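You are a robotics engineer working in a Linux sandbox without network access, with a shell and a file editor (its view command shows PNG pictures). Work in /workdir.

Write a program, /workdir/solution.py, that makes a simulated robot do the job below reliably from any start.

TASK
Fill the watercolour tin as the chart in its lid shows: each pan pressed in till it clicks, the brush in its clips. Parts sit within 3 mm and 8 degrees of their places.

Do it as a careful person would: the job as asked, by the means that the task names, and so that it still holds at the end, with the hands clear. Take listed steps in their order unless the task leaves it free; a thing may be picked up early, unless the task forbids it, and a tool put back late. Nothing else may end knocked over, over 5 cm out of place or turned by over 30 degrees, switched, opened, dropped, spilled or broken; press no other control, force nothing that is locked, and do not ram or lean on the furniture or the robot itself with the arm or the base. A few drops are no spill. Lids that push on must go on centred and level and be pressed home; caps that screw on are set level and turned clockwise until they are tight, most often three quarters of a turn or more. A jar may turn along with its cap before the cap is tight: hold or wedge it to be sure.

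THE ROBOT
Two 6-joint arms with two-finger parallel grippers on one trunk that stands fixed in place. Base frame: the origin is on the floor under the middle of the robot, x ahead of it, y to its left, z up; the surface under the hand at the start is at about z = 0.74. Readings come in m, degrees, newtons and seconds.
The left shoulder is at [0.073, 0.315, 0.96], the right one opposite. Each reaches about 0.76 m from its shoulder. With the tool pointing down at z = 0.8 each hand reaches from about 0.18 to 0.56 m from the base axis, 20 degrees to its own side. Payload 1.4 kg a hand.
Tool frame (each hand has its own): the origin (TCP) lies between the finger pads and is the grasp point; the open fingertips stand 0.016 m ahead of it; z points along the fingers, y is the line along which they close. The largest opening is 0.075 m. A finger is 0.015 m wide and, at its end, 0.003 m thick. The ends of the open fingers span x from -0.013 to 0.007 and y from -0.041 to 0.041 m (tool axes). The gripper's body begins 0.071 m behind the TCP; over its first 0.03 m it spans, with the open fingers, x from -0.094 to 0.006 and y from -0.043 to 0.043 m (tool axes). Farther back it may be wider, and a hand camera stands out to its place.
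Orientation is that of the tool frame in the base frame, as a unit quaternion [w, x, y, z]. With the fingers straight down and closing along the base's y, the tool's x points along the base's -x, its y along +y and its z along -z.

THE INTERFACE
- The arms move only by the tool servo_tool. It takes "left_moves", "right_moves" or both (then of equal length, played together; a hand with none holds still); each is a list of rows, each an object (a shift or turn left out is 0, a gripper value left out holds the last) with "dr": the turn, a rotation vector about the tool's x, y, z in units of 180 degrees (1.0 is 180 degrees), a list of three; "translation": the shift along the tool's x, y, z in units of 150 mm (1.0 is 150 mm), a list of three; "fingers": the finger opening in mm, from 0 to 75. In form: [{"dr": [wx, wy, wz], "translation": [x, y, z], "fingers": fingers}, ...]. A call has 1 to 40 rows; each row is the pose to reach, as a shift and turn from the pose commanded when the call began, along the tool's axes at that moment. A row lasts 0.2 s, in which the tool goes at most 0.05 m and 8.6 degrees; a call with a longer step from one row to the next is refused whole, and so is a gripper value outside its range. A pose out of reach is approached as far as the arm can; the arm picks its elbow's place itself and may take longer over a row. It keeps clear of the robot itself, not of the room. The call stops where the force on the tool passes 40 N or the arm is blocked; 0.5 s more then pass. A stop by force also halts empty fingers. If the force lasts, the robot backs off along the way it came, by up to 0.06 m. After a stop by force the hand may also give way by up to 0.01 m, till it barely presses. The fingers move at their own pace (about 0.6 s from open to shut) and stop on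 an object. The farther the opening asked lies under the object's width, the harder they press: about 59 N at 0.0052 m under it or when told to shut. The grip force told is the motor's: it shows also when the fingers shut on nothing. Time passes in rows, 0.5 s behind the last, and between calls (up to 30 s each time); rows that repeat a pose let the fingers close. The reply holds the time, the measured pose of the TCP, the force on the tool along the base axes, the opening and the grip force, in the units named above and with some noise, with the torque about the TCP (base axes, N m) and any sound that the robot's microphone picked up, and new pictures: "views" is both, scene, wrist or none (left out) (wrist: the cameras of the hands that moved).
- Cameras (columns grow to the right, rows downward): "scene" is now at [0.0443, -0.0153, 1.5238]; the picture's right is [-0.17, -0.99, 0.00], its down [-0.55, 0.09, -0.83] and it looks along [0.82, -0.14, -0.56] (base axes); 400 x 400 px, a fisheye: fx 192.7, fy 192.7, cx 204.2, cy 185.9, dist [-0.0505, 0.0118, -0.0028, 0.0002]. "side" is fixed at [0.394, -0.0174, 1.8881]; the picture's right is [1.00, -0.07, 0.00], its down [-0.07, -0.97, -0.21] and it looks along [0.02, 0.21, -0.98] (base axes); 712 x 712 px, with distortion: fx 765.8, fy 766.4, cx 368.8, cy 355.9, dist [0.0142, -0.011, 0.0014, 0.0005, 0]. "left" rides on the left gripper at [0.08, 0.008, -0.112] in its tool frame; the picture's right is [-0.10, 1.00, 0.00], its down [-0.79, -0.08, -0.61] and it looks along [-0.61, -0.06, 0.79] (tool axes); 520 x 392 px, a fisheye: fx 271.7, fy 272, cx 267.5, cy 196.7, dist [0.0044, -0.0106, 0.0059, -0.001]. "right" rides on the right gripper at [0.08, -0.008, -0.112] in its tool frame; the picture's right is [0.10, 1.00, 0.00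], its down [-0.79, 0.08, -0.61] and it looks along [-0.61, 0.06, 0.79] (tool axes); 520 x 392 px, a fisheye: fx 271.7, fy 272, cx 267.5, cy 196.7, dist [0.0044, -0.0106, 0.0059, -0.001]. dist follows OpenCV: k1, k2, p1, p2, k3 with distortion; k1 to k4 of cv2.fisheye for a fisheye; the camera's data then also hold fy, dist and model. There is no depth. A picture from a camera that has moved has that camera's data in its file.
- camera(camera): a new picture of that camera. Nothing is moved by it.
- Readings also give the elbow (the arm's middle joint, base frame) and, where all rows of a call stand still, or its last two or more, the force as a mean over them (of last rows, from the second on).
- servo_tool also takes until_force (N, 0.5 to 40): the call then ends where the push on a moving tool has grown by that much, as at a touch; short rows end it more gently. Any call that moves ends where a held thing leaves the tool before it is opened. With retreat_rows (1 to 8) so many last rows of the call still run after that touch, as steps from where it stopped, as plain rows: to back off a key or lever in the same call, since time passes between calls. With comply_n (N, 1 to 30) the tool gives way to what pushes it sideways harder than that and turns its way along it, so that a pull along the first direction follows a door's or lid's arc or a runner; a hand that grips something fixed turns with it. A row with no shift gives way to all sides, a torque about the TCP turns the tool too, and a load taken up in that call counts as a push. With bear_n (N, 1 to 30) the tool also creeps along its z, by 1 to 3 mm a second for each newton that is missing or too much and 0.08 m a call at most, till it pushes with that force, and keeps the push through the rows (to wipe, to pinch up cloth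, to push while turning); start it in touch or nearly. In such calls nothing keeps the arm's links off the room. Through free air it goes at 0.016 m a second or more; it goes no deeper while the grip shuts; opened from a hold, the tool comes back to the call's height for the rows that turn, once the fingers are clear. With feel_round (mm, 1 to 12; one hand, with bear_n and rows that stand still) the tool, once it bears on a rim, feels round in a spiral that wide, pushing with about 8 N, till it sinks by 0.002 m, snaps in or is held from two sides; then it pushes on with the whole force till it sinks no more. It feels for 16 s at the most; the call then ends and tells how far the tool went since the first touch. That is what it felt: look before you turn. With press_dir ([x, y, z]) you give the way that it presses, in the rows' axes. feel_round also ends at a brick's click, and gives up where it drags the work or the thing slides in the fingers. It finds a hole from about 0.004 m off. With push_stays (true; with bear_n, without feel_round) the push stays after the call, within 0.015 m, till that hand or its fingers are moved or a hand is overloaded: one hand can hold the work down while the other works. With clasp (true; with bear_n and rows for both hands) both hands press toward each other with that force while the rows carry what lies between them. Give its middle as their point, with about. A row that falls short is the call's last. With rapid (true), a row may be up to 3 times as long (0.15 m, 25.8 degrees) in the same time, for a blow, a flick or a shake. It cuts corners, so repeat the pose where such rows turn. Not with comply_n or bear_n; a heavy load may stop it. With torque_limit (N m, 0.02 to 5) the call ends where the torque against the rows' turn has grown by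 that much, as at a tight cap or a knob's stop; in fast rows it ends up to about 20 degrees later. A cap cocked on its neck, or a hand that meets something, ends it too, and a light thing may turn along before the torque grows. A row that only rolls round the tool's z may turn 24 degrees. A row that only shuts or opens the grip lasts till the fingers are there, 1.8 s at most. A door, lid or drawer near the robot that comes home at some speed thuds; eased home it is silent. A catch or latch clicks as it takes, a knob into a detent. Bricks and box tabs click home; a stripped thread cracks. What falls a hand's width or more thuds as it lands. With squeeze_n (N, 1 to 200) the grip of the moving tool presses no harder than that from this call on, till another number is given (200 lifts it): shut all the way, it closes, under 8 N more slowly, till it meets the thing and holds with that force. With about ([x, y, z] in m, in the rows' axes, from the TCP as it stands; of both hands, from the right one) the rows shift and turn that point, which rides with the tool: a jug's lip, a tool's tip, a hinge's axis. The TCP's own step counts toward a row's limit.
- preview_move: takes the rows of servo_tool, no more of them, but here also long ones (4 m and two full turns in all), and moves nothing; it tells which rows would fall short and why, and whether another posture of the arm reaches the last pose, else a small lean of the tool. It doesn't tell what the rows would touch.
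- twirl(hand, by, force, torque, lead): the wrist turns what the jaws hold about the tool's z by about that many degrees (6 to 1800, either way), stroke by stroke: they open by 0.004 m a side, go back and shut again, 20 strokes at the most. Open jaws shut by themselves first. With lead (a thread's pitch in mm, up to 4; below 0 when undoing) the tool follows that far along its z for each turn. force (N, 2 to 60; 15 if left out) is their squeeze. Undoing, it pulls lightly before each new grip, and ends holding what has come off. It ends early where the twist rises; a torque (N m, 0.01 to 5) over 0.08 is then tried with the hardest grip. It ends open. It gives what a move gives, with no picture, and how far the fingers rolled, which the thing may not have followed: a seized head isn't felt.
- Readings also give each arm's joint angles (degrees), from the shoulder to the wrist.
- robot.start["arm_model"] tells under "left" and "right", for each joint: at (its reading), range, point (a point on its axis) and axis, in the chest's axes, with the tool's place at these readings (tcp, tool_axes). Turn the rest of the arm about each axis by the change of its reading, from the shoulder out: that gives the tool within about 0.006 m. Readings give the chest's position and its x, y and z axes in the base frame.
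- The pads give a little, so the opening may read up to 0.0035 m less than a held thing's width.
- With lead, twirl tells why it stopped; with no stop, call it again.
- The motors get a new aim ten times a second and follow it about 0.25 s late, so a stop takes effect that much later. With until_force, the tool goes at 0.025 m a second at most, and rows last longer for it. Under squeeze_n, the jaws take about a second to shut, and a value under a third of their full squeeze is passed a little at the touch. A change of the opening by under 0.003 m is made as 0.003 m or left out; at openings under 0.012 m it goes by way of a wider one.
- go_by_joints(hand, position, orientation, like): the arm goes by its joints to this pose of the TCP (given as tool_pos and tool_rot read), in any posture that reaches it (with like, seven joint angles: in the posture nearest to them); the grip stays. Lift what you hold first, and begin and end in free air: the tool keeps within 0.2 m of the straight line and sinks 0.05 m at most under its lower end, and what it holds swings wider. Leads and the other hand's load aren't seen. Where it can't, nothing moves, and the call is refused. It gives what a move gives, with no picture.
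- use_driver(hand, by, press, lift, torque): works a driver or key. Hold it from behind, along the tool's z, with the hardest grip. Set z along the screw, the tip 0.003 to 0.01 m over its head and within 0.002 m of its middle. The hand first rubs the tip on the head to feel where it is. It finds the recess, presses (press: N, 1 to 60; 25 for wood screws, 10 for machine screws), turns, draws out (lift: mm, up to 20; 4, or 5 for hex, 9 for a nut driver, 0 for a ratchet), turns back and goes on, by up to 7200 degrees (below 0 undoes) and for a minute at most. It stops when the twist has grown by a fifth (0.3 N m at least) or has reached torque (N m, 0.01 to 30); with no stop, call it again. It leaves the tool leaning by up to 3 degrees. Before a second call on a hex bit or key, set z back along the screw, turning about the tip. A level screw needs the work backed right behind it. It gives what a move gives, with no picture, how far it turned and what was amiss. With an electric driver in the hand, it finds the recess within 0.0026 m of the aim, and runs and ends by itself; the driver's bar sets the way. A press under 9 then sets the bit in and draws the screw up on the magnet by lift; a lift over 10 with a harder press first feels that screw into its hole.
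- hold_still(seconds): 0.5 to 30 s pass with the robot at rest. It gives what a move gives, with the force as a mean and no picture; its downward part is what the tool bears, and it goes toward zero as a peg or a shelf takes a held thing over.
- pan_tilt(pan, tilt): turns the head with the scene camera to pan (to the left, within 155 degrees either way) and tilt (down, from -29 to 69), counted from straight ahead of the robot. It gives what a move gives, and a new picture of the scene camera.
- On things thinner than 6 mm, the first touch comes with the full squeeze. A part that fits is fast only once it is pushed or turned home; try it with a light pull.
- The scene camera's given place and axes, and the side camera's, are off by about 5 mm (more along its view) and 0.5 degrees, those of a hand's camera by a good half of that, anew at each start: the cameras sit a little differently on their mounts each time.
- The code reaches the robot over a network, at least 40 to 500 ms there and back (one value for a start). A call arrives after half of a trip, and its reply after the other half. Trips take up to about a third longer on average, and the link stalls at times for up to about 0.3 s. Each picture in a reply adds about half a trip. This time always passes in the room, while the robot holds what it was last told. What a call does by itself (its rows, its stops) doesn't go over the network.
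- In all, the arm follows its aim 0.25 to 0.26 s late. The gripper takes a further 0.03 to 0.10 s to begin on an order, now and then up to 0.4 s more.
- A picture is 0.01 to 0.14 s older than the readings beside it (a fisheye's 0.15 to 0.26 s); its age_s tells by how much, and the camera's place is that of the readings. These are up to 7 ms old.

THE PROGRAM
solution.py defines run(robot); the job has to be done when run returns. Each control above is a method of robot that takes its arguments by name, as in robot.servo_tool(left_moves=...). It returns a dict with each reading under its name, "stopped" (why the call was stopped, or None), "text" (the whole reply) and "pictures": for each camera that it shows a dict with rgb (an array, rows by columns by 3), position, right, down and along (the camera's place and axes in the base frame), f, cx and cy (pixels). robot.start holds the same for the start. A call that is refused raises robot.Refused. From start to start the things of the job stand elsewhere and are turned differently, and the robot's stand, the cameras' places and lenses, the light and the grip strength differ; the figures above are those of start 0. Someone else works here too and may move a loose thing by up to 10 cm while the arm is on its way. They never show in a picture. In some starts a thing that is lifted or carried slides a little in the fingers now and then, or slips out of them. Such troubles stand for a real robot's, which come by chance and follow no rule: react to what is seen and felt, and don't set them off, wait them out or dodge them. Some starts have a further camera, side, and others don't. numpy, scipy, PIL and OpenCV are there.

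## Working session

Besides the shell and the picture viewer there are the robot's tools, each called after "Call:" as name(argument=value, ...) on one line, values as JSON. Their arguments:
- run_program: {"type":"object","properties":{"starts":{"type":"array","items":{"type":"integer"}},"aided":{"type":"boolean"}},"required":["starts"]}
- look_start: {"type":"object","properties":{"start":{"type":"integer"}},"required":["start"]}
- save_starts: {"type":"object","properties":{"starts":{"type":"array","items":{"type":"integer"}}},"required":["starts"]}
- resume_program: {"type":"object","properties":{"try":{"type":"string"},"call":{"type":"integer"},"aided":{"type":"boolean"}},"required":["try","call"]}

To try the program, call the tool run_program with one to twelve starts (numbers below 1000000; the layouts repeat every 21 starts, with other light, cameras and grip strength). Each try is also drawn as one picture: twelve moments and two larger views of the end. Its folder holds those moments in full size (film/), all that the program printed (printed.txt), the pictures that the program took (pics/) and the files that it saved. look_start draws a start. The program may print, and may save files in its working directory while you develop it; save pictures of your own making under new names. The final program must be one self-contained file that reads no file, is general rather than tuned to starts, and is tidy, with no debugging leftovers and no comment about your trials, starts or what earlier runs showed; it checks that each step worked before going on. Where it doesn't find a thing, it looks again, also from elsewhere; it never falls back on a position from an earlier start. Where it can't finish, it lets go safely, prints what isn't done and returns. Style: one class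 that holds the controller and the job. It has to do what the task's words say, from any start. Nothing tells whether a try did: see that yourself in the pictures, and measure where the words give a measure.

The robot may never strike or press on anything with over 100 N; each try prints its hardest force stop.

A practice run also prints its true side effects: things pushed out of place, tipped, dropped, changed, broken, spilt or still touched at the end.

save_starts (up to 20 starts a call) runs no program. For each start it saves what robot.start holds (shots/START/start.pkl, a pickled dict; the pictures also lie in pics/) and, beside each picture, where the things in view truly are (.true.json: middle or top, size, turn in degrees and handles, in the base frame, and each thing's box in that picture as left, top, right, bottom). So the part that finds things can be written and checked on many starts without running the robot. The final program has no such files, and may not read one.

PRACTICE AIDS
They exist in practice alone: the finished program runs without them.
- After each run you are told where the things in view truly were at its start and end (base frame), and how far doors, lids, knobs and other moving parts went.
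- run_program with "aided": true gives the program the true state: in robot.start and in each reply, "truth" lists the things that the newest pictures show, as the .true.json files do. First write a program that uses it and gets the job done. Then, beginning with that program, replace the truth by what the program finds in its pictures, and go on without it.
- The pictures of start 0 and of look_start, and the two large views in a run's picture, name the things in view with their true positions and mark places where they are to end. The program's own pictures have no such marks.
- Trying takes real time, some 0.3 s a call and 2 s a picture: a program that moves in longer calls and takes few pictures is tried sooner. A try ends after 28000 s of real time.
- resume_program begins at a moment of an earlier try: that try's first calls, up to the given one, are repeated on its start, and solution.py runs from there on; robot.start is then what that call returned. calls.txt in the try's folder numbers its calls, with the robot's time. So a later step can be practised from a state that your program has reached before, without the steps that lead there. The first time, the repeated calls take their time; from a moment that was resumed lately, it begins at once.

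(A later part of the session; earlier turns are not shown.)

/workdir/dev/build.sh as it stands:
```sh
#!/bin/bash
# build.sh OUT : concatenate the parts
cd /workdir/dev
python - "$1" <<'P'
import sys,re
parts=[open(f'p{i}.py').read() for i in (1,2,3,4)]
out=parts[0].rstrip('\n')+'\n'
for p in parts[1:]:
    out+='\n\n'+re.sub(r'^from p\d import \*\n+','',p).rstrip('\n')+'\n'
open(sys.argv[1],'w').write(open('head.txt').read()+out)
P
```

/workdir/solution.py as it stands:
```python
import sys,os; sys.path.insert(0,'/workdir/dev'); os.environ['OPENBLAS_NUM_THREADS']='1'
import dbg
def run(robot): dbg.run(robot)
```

```bash
cd /workdir; sed -n 1380,1875p dev/built.py
```

```text
        view = self.masked(view, inside)
        if in_sight(view, project(view, apply(thing.pose, CORNERS * thing.half * 0.7))).mean() < 0.5:
            return True
        if thing is self.brush:
            fit = refit_brush(view, thing.pose)
            if fit.sides > 25:
                thing.pose = fit.pose
            return fit.sides > 12
        starts = [thing.pose]
        if thing.sightings and not inside and not thing.flat:
            line = at - place(thing.sightings[-1].view.pose)
            starts = [shift(line * (level - underside(thing.pose)) / line[2]) @ thing.pose for level in (0, BOARD)]
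        sightings = [judge_pans(view, refit_pan(view, start, lift=0.0003)[None])[0] for start in starts]
        if confirmed or certainty(thing.colour) > 2.5:
            sightings = [s for s in sightings if s.straight > 0.35 and s.misfit < 0.45]
        else:
            sightings = [s for s in sightings if is_pan(s)]
        sightings += find_pans(view, lambda points: norm(points - at) < 0.02)
        sightings = [s for s in sightings if beside(s, at) < 0.012 and s.colour[thing.colour.argmin()] < 5]
        if not sightings:
            return False
        costs = [s.cost + 0.3 * (turn_between(s.pose, thing.pose) > 15 * DEG)
                 for s in judge_pans(view, np.array([s.pose for s in sightings]))]
        sighting = sightings[np.argmin(costs)]
        sighting.colour *= 0.4
        self.note(thing, sighting)
        return True

    def lose(self, thing, near, why):
        """Give up what is known of a thing, so that it is looked for anew."""
        self.forget(thing)
        self.plan_search(near)
        raise RuntimeError(why)

    def check_load(self):
        """Make sure that the fingers still hold their load; if it has turned in them, it needs another grasp."""
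        load, gap = self.load, self.reply[self.hand + "_finger_gap"]
        if gap < 0.004:
            self.load = None
            self.misses.append(load.tool)
            self.lose(load, place(self.tool(self.hand)), "the fingers do not hold the thing")
        load.precise &= abs(gap + 0.0015 - width(load, inverse(load.held))) < 0.0035

    def track_load(self, view):
        """See how the load sits in the fingers, and mask it."""
        load, tool = self.load, self.tool(self.hand)
        guess, across = tool @ load.grasped, np.abs(load.grasped[1, :3]) > 0.7
        spread = np.r_[np.where(across, 0.03 if load is self.brush else 0.01, 0.004), np.where(across, 0.0004, 0.0012)]
        if load is self.brush:
            fit = track_brush(view, guess, spread * (0.01, 0.7, 1, 3, 1, 0.7))
            if fit.sides > 9:
                load.held = inverse(tool) @ fit.pose
        elif unit(place(view.pose) - place(guess)) @ guess[:3, 2] > 0.25:
            fit = track_paint(view, guess, load.colour.argmin(), spread)
            if fit.count > 7:
                load.held = inverse(tool) @ fit.pose
        cover(view, apply(inverse(view.pose) @ tool @ load.held, CORNERS * (load.half + 0.002)), 1)

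    # ------------------------------------------------------------ planning

    def obstacles(self, but):
        """Everything that the hand must not touch on its way to a thing, as boxes."""
        room = [(shift((0.5, 0, TABLE - 0.103)), np.array([1, 1, 0.1])),
                (shift((self.edge + 0.195, self.cabinet + 1, 0)), np.array([0.2, 1, CABINET_TOP]))]
        tin = [(self.tin @ pose, half) for pose, half in TIN_PARTS] + self.boxes[1:]
        loose = [(thing.pose, thing.half) for thing in self.pans + [self.brush] if thing and thing is not but]
        return ROBOT_BODY + room + tin + self.seated_boxes() + self.rests + loose

    def rate(self, hand, thing, poses, grasps, extra=0.0, pressing=False):
        """The cost of each grasp (last axis) at each pose of a thing: the lower, the more room and the better the view."""
        tools = poses[..., None, :, :] @ grasps
        q = self.reach(hand, tools)
        slant = np.arccos(np.clip(tools[..., 2, :3] @ (0.55, 0, -0.835), -1, 1)) / DEG
        cost = extra + 3 * np.exp(-np.abs(leeway(q)) / (5 * DEG)) + 2 * np.exp((JOINT_LOW[2] - q[..., 2]) / (10 * DEG))
        lowest = tools[..., 2, 3] + (tools[..., 2, :3] @ HAND_BODY[:, :3].T - HAND_BODY[:, 3]).min(-1)
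        fine = (leeway(q) > 3 * DEG) & (lowest > TABLE + 0.003) & (np.abs(tools[..., 2, 1]) < 0.45)
        cost = np.where(fine, cost + (np.maximum(slant - 35, 0) / 20) ** 2 + 8 * tools[..., 2, 1] ** 2, np.inf)
        cost[cost > np.sort(cost, None)[:300][-1]] = np.inf
        boxes, lid = self.obstacles(thing), self.boxes[1:]
        widths = np.array([width(thing, grasp) for grasp in grasps])
        for size in np.unique(widths):
            these = np.isfinite(cost) & (widths == size)
            balls = hand_balls(size + 0.012)
            path = self.tool(hand, rise(q[these][:, None], np.array([0, 0.012, 0.03, 0.055, 0.085, 0.12])))
            room = clearance(path, balls, boxes).min(1)
            fingers, body = room[:, balls[:, 2] > -0.06].min(1), room[:, balls[:, 2] <= -0.06].min(1)
            body = np.minimum(body, clearance(path, balls, lid).min((1, 2)))
            cost[these] += np.where((fingers > -0.001) & (body > 0.001),
                                    3 * np.exp(-fingers / 0.002) + 8 * np.exp(-body / 0.005), np.inf)
            if pressing:
                shut = clearance(shift(-0.003 * UP) @ path[:, 0], hand_balls(size - 0.002), self.seated_boxes())
                cost[these] += np.exp(-shut.min(1) / 0.0015)
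        these = np.isfinite(cost)
        above = self.tool(hand, rise(q[these][:, None], np.array([0.008, 0.03])))
        cost[these] += 2.5 * (clearance(above, SIGHT_LINE, lid).min(2) < 0).sum(1)
        if pressing:
            lead = -18 * jacobian(self.base[hand], q[these])[:, 2] / STIFFNESS
            free = clearance(forward(self.base[hand], q[these] + lead), hand_balls(0.03), ROBOT_BODY).min(1) > 0
            cost[these] += np.where(free, norm(lead[:, 3:] / (6 * DEG)) ** 2 + (lead[:, 1] / (7 * DEG)) ** 4, np.inf)
        return cost

    def handy(self, thing):
        """Whether a thing lies so plainly that it can be gripped precisely enough to go straight to its slot."""
        return thing is self.brush or (thing.pose[2, 2] > np.cos(DEG) and not self.in_tin(place(thing.pose)[None])[0])

    def grasps(self, thing, plain, skewed=False):
        """The grasps for a thing, in its own frame, and what speaks against each."""
        if thing is self.brush:
            grasps, extra = BRUSH_GRASPS, np.zeros(len(BRUSH_GRASPS))
        elif plain or self.in_tin(place(thing.pose)[None])[0] and thing.pose[2, 2] > 0.9:
            grasps, extra = PAN_GRASPS, 3 * np.abs(PAN_GRASPS[:, 0, 1])
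        else:
            axis = np.abs(thing.pose[2, :3]).argmax()
            up, across = np.eye(3)[axis] * np.sign(thing.pose[2, axis]), np.eye(3)[axis - 1]
            grasps = frame(np.stack([across, np.cross(up, across), up], 1)) @ DEEP_GRASPS
            extra = np.zeros(len(grasps))
        if skewed:
            turns, skews = frame(grasps[:, :3, :3]), spin(0, SKEWS[:, :1] * DEG) @ spin(2, SKEWS[:, 1:2] * DEG)
            return (turns @ skews @ inverse(turns) @ grasps).reshape(-1, 4, 4), (extra + SKEWS[:, 2:]).ravel()
        return grasps, extra

    def stops(self, thing, goal):
        """Poses on the free table where a thing can be set down, and the cost of taking it from each to its goal."""
        spots = grid(self.edge - np.array([0.33, 0.295]), np.arange(-0.3, 0.31, 0.05), [TABLE + thing.half[2]])
        room = clearance(shift(spots + 0.02 * UP), np.zeros((1, 4)), self.obstacles(thing)[4:])[:, 0]
        stops = (shift(spots[room > thing.half.max() + 0.02])[:, None] @ spin(2, np.arange(0, 360, 30) * DEG)).reshape(-1, 4, 4)
        grasps, extra = self.grasps(thing, True)
        onward = np.full(len(stops), 30.0)
        for hand in self.base:
            put = self.rate(hand, thing, goal @ thing.turns, grasps, extra, True).min(0)
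            best = np.argsort(put)[:2]
            onward = np.minimum(onward, self.rate(hand, thing, stops[:, None] @ thing.turns, grasps[best], put[best]).min((1, 2)))
        return stops, onward

    def offers(self, thing):
        """For each hand the grasps of a thing where it lies, with their costs; skewed ones only if there is need."""
        offers = []
        for skewed in (False, True):
            grasps, extra = self.grasps(thing, self.handy(thing), skewed)
            poses = thing.pose @ thing.turns
            for miss in self.misses:
                off = untwist(inverse(miss) @ poses[:, None] @ grasps)
                extra = extra + 4 * np.exp(-(norm(off[..., :3]) / (20 * DEG)) ** 2 - (norm(off[..., 3:]) / 0.03) ** 2)
            for hand in self.base:
                take = self.rate(hand, thing, poses, grasps, extra + 0.3 * (hand != self.hand))
                offers.append((hand, thing.turns[take.argmin(0)] @ grasps, take.min(0), self.handy(thing) and not skewed))
            if min(take.min() for _, _, take, _ in offers) < 8:
                break
        return offers

    def plan(self, thing):
        """The best hand, grasp and pose to set the thing at: in its slot, or on the table to be taken anew from there.

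        If the thing is in the hand already, only the pose is left to choose.
        """
        goal, plans = shift(0.003 * UP) @ self.tin @ GOALS[self.slot], []
        offers = [(self.hand, inverse(thing.held)[None], np.zeros(1), thing.precise)] if self.load else self.offers(thing)

        def consider(hand, grasps, poses, cost, **details):
            *where, which = np.unravel_index(cost.argmin(), cost.shape)
            plans.append(SimpleNamespace(cost=cost.min(), hand=hand, grasp=grasps[which], pose=poses[tuple(where)], **details))

        for hand, grasps, take, precise in offers:
            poses = goal @ thing.turns
            cost = self.rate(hand, thing, poses, squared(grasps), take + 60 * (not precise), True)
            consider(hand, grasps, poses, cost, final=True, precise=precise)
        if min(plan.cost for plan in plans) > 8:
            stops, onward = self.stops(thing, goal)
            postures = POSTURES[:1 if thing is self.brush else None]
            leans = spin(0, postures[:, 0] * DEG) @ spin(1, postures[:, 1] * DEG)
            leans[:, 2, 3] = np.abs(leans[:, 2, :3]) @ thing.half - thing.half[2] + 0.0015
            poses = stops[:, None, None] @ leans[:, None] @ thing.turns
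            for hand, grasps, take, precise in offers if len(stops) else []:
                best = np.argsort(take)[:16]
                extra = 4 + onward[:, None, None, None] + postures[:, 2, None, None] + take[best]
                cost = self.rate(hand, thing, poses, squared(grasps[best]), extra)
                consider(hand, grasps[best], poses, cost, final=False, precise=precise)
        plan = min(plans, key=lambda plan: plan.cost)
        if not np.isfinite(plan.cost):
            raise RuntimeError("there is no way to take the thing to its place")
        return plan

    def colours(self):
        """The paint that the chart shows for each well."""
        return linear_sum_assignment(self.chart)[1]

    def assign(self):
        """The loose thing for each slot that is still empty, as far as it is known."""
        colours = list(self.colours())
        left = [paint for paint in range(WHITE) if paint not in [colours[slot] for slot in self.seated - {BRUSH_SLOT}]]
        costs = np.array([pan.colour - pan.colour.min() for pan in self.pans]).reshape(-1, WHITE)
        merits = np.array([3 + 0.2 * min(certainty(pan.colour), 25) - 0.2 * pan.tries for pan in self.pans])
        gains = merits[:, None] - costs[:, left] + 0.1 * np.isin(left, colours)
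        pairs = [(i, left[k]) for i, k in zip(*linear_sum_assignment(np.maximum(gains, 0), True)) if gains[i, k] > 0]
        known = [paint for i, paint in pairs if certainty(costs[i]) > 2.5]
        no_doubt = not self.lookouts or all(paint in known or paint in colours for paint in left)
        things = {colours.index(paint): self.pans[i] for i, paint in pairs if paint in colours and (paint in known or no_doubt)}
        if self.brush and BRUSH_SLOT not in self.seated:
            things[BRUSH_SLOT] = self.brush
        return things

    # ------------------------------------------------------------ the steps of the job

    def prepare(self):
        """Calibrate the cameras and the arms on the tin, read its chart and look over the table."""
        for hand in self.base:
            side = 1 if hand == "left" else -1
            reference = backward(self.base[hand], shift((0.44, 0.3 * side, 0.79)) @ DOWN)
            self.learn(lambda state: place(self.tool(hand, reference, state)) - (0.44, 0.3 * side, 0.792), 0.0025 ** 2 * np.eye(3))
            self.use(hand)
            self.find_mount()
        self.use_head()
        for hand in reversed(self.base):
            self.use(hand)
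            self.find_tin()
            for roll, lean, along in ((75, 0, 0.04), (0, 28, 0), (-75, 0, -0.04)):
                self.see_tin(self.look_at(place(self.tin @ shift((along, 0, 0))), roll * DEG, lean))
            for x, y in ((0.1, 0.13), (0.24, 0.13), (0.24, 0.29), (0.1, 0.29)):
                self.take_stock(self.look_at((self.edge - x, y if hand == "left" else -y)))
        for roll, along in grid((-100, -50, 0, 50, 100), (-0.05, 0.05)):
            if np.sort(self.chart, 1)[:, 1].min() > 7:
                break
            self.use("left" if self.tin[1, 3] > 0 else "right")
            self.see_tin(self.look_at(place(self.tin @ shift((along, 0.03, 0))), roll * DEG))
        self.plan_search(place(self.tin))

    def plan_search(self, near):
        """List the places to look at for a missing thing, the nearest first."""
        places = grid(self.edge - np.array([0.08, 0.21, 0.34]), np.arange(-0.4, 0.41, 0.16), (0, 80, -80))
        self.lookouts = sorted(places, key=lambda at: norm(at[:2] - near[:2]) + 0.15 * (at[2] != 0))

    def inspect(self, thing):
        """Look at a thing again, from where it would be taken. Gives the thing for the slot, or None if that is full."""
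        hand, grasps, take, _ = min(self.offers(thing), key=lambda offer: offer[2].min())
        roll = self.reach(hand, thing.pose @ grasps[take.argmin()])[5]
        if not np.isfinite(take.min()):
            hand, roll = "left" if thing.pose[1, 3] > 0 else "right", (self.tries[self.slot] % 3 - 1) * 70 * DEG
        self.use(hand)
        view = self.look_at(place(thing.pose), roll)
        if thing is self.brush and self.tries[BRUSH_SLOT] > 1 and self.in_clips(view):
            return self.seat(thing)
        self.take_stock(view, place(thing.pose))
        found = self.assign().get(self.slot)
        if not found or norm(place(found.pose) - place(thing.pose)) > 0.05:
            raise RuntimeError("the thing is not where it was, or has another colour")
        return found

    def handle(self, thing):
        """Do with the thing for the present slot what its state calls for."""
        thing.tries += 1
        if thing is not self.brush and self.in_well(thing, self.slot):
            if self.pokes[self.slot] < 1 + (self.slot in self.clicked):
                return self.poke(thing)
            if self.slot in self.clicked:
                return self.seat(thing)
        thing = self.inspect(thing)
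        if thing:
            self.fetch(thing)

    def approach(self, thing, plan):
        """Bring the open fingers down around a thing, measuring it on the way. Tells whether the plan has held good."""
        self.use(plan.hand)
        planned, held = thing.pose, inverse(plan.grasp)
        self.travel(rise(self.reach(self.hand, planned @ plan.grasp), 0.035), width(thing, plan.grasp) + 0.012)
        above = np.abs(planned[2, :3]) @ thing.half + planned[2, 3] - apply(planned @ plan.grasp, [0.016 * UP])[0, 2]
        for hover, slack, confirmed in ((min(above, 0.018) + 0.006, 0.002, False), (0.004, 0.001, True)):
            if not self.measure(thing, self.view(), confirmed):
                self.lose(thing, place(planned), "the thing is not where it was")
            change = untwist(inverse(planned) @ thing.pose)
            if norm(change[:3]) > 12 * DEG or norm(change[3:]) > 0.012 or leeway(self.reach(self.hand, thing.pose @ plan.grasp)) < 0:
                return False
            self.line_up(thing.pose, held, hover, slack)
        for attempt in range(2):
            if attempt:
                self.line_up(thing.pose, held, 0.004, 0.001)
            self.sink(thing.pose, held)
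            height = (self.tool(self.hand) @ held)[2, 3] - thing.pose[2, 3]
            thing.precise = plan.precise and self.handy(thing) and -0.002 < height < 0.003
            if -0.002 < height < 0.003:
                break
        if height > 0.005:
            self.misses.append(thing.pose @ plan.grasp)
        return height <= 0.005

    def fetch(self, thing):
        """Take a thing into the fingers."""
        for _ in range(3):
            plan = self.plan(thing)
            if self.approach(thing, plan):
                break
        else:
            raise RuntimeError("the thing lies otherwise than it seemed")
        thing.tool = self.tool(self.hand)
        self.pressed = thing if thing is not self.brush and self.in_well(thing, self.slot) else None
        self.grip(0)
        thing.held = thing.grasped = inverse(squared((inverse(thing.pose) @ thing.tool)[None])[0])
        self.load, self.pressed, thing.attempts, thing.flat, self.pokes[self.slot] = thing, None, 0, False, 0
        if self.slot in self.seated:
            return self.let_go()
        self.clicked.discard(self.slot)
        self.check_load()

    def deliver(self):
        """Carry the load to its slot and press it home, or set it down on the table for another grasp."""
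        thing = self.load
        thing.attempts += 1
        thing.precise &= thing.attempts < 3
        plan = self.plan(thing)
        view = self.look_at(place(plan.pose), self.reach(self.hand, plan.pose @ plan.grasp)[5])
        self.loosen_tin(0.001)
        if not plan.final:
            self.take_stock(view, place(plan.pose))
        elif self.see_tin(view) is None:
            self.find_tin()
        plan = self.plan(thing)
        self.travel(rise(self.reach(self.hand, plan.pose @ plan.grasp), 0.03))
        if plan.final:
            self.insert(thing, plan.pose)
        else:
            self.line_up(plan.pose, thing.held, 0.008, 0.003)
            self.sink(shift(-0.001 * UP) @ plan.pose, thing.held)
            thing.flat = True
        self.let_go()

    def insert(self, thing, pose):
        """Lower the load into its slot and press on it.

        If it catches on an edge, try a little nearer to the camera and a little farther, as distance is seen least well.
        """
        self.lower(thing, pose, ((0.016, 0.0015), (0.0085, 0.0008), (0.0085, 0.0007)))
        for offset in (-0.002, 0.002, None):
            self.check_load()
            self.press((6, 11) if thing is self.brush else (8, 14, 19))
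            fingers_first = apply(inverse(thing.held), FINGERTIP)[:, 2].min() < -0.001
            if thing is self.brush or self.slot in self.seated or fingers_first or offset is None:
                return
            self.follow(list(rise(self.joints(self.hand), np.array([0.004, 0.008, 0.012]))))
            self.lower(thing, pose, ((0.0085, 0.0008), (0.0085, 0.0007)), offset)

    def lower(self, thing, pose, hovers, offset=0.0):
        """Line the hand up over the slot, looking again at each height, and lower it."""
        for hover, slack in hovers:
            tin = self.see_tin(self.view())
            goal = nearest_turn((self.tin if tin is None else tin) @ GOALS[self.slot], thing.turns, pose)
            if norm(place(goal) - place(pose)) > 0.012:
                raise RuntimeError("the tin has moved")
            goal = shift(offset * unit(self.tool(self.hand)[:3, 0] * (1, 1, 0))) @ goal
            self.line_up(goal, thing.held, hover, slack)
        self.pressed = None if thing is self.brush else thing
        self.sink(goal, thing.held)

    def in_well(self, pan, slot):
        """Whether a pan lies in or on a well."""
        off = untwist(inverse(nearest_turn(self.tin @ WELLS[slot], PAN_TURNS, pan.pose)) @ pan.pose)
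        return norm(off[3:5]) < 0.0065 and abs(off[5]) < 0.008 and norm(off[:2]) < 35 * DEG and abs(off[2]) < 12 * DEG

    def in_clips(self, view):
        """Whether the view shows the brush in its clips, centred and the right way round."""
        tin = self.see_tin(view)
        if tin is None:
            return False
        fit = track_brush(view, tin @ CLIPS, (1e-5, 1e-5, 0.03, 0.01, 0.003, 0.0002))
        return fit.sides > 35 and fit.ends == 2 and np.abs(place(inverse(tin @ CLIPS) @ fit.pose)).max() < 0.0022

    def poke(self, pan):
        """Press a pan that lies in its well home with the fingertips."""
        self.pokes[self.slot] += 1
        poses = self.tin @ WELLS[self.slot] @ PAN_TURNS
        costs = np.array([self.rate(hand, pan, poses, PAN_POKES, 2.0 * (hand != self.hand), True) for hand in self.base])
        which, turn, tool = np.unravel_index(costs.argmin(), costs.shape)
        if not np.isfinite(costs.min()):
            raise RuntimeError("there is no way to press the pan home")
        self.use(list(self.base)[which])
        pan.held = inverse(PAN_POKES[tool])
        self.travel(rise(self.reach(self.hand, poses[turn] @ PAN_POKES[tool]), 0.03), 0.012)
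        self.lower(pan, poses[turn], ((0.012, 0.002), (0.008, 0.0012)))
        self.press((8, 14, 19, 24))
        self.review(pan)

    def seat(self, thing):
        """Count the thing in the present slot as done. Work on a pan may have upset the brush, if that is in."""
        if BRUSH_SLOT in self.seated:
            self.seated.remove(BRUSH_SLOT)
            self.note_brush(self.tin @ CLIPS, np.inf)
        self.seated.add(self.slot)
        self.clicked.add(self.slot)
        self.forget(thing)

    def unseat(self, slot):
        """Count a pan that had clicked home as loose again."""
        self.seated.remove(slot)
        self.pokes[slot] = 0
        pan = new_pan(self.tin @ WELLS[slot])
        pan.colour = pan.past = 8.0 * (np.arange(WHITE) != self.colours()[slot])
        self.pans.append(pan)

    def let_go(self):
        """Open the fingers and see how the load lies then."""
        thing, self.load = self.load, None
        thing.pose = resting(self.tool(self.hand) @ thing.held)[0]
        self.grip(self.reply[self.hand + "_finger_gap"] + 0.009)
        self.review(thing)

    def review(self, thing):
        """Measure a thing anew after touching it, unless it has clicked home."""
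        self.pressed = None
        if self.slot in self.seated:
            return
        self.plan_search(place(thing.pose))
        if thing is self.brush:
            thing.distance = np.inf
        else:
            thing.sightings, thing.past = [], np.minimum(thing.colour - thing.colour.min(), 8)
        view = self.look_at(place(thing.pose), self.joints(self.hand)[5])
        if thing is self.brush and self.in_clips(view):
            self.seat(thing)
        else:
            self.take_stock(view, place(thing.pose))

    def recover(self):
        """After a failed step: lift the hand, settle its aim and see whether it still has its load."""
        self.pressed = None
        if self.load and self.slot in self.seated:
            self.let_go()
        self.follow(self.climb(self.joints(self.hand)))
        self.anchor(self.hand)
        if self.load:
            self.check_load()

    def advance(self):
        """Do the next piece of work. Tells whether there was any."""
        empty = [slot for slot in range(len(GOALS)) if slot not in self.seated and self.tries[slot] < 16]
        things = self.assign()
        ready = [slot for slot in empty if slot in things and (slot != BRUSH_SLOT or len(empty) == 1 or not self.lookouts)]

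        def urgency(slot):
            at = place(things[slot].pose)
            far_side = at[1] * (1 if self.hand == "right" else -1) > 0
            return self.tries[slot] // 4, slot == BRUSH_SLOT, not self.in_tin(at[None])[0], slot != self.slot, far_side

        if self.load:
            self.deliver()
        elif ready:
            self.slot = min(ready, key=urgency)
            self.tries[self.slot] += 1
            self.plan_search(place(things[self.slot].pose))
            self.handle(things[self.slot])
        elif empty and self.lookouts:
            x, y, roll = self.lookouts.pop(0)
            if abs(y) > 0.1:
                self.use("left" if y > 0 else "right")
            self.take_stock(self.look_at((x, y), roll * DEG))
        else:
            return False
        return True

    def attempt(self, step, *arguments):
        """Take a step, first recovering if the last one failed. Gives its result, or True if it fails."""
        try:
            if self.failed and self.hand:
                self.recover()
            self.failed = False
            return step(*arguments)
        except (RuntimeError, ValueError, self.robot.Refused) as trouble:
            print("A step failed:", trouble)
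            self.failed = True
            return True

    def set_aside(self):
        """Put the load down on the table."""
        if self.load:
            self.load.attempts = 3
            self.deliver()

    def run(self):
        for _ in range(3):
            if not self.attempt(self.prepare):
                break
        for _ in range(0 if self.failed else 150):
            if not self.attempt(self.advance):
                break
        for step in (self.set_aside, lambda: self.use(None)):
            if self.attempt(step):
                self.attempt(step)
        names = [NAMES[paint] + " pan" for paint in self.colours()] + ["brush"]
        missing = [name for slot, name in enumerate(names) if slot not in self.seated]
        print("Not in place: " + ", ".join(missing) if missing else "The tin is filled.")


def run(robot):
    Job(robot).run()
```

```bash
cd /workdir; dev/build.sh /workdir/solution.py; python -c "import ast;ast.parse(open('solution.py').read())"; grep -n "open(\|import \|truth" solution.py
```

```text
7:from copy import copy
8:from types import SimpleNamespace
10:import cv2
11:import numpy as np
12:from scipy.optimize import linear_sum_assignment
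13:from scipy.spatial.transform import Rotation
```

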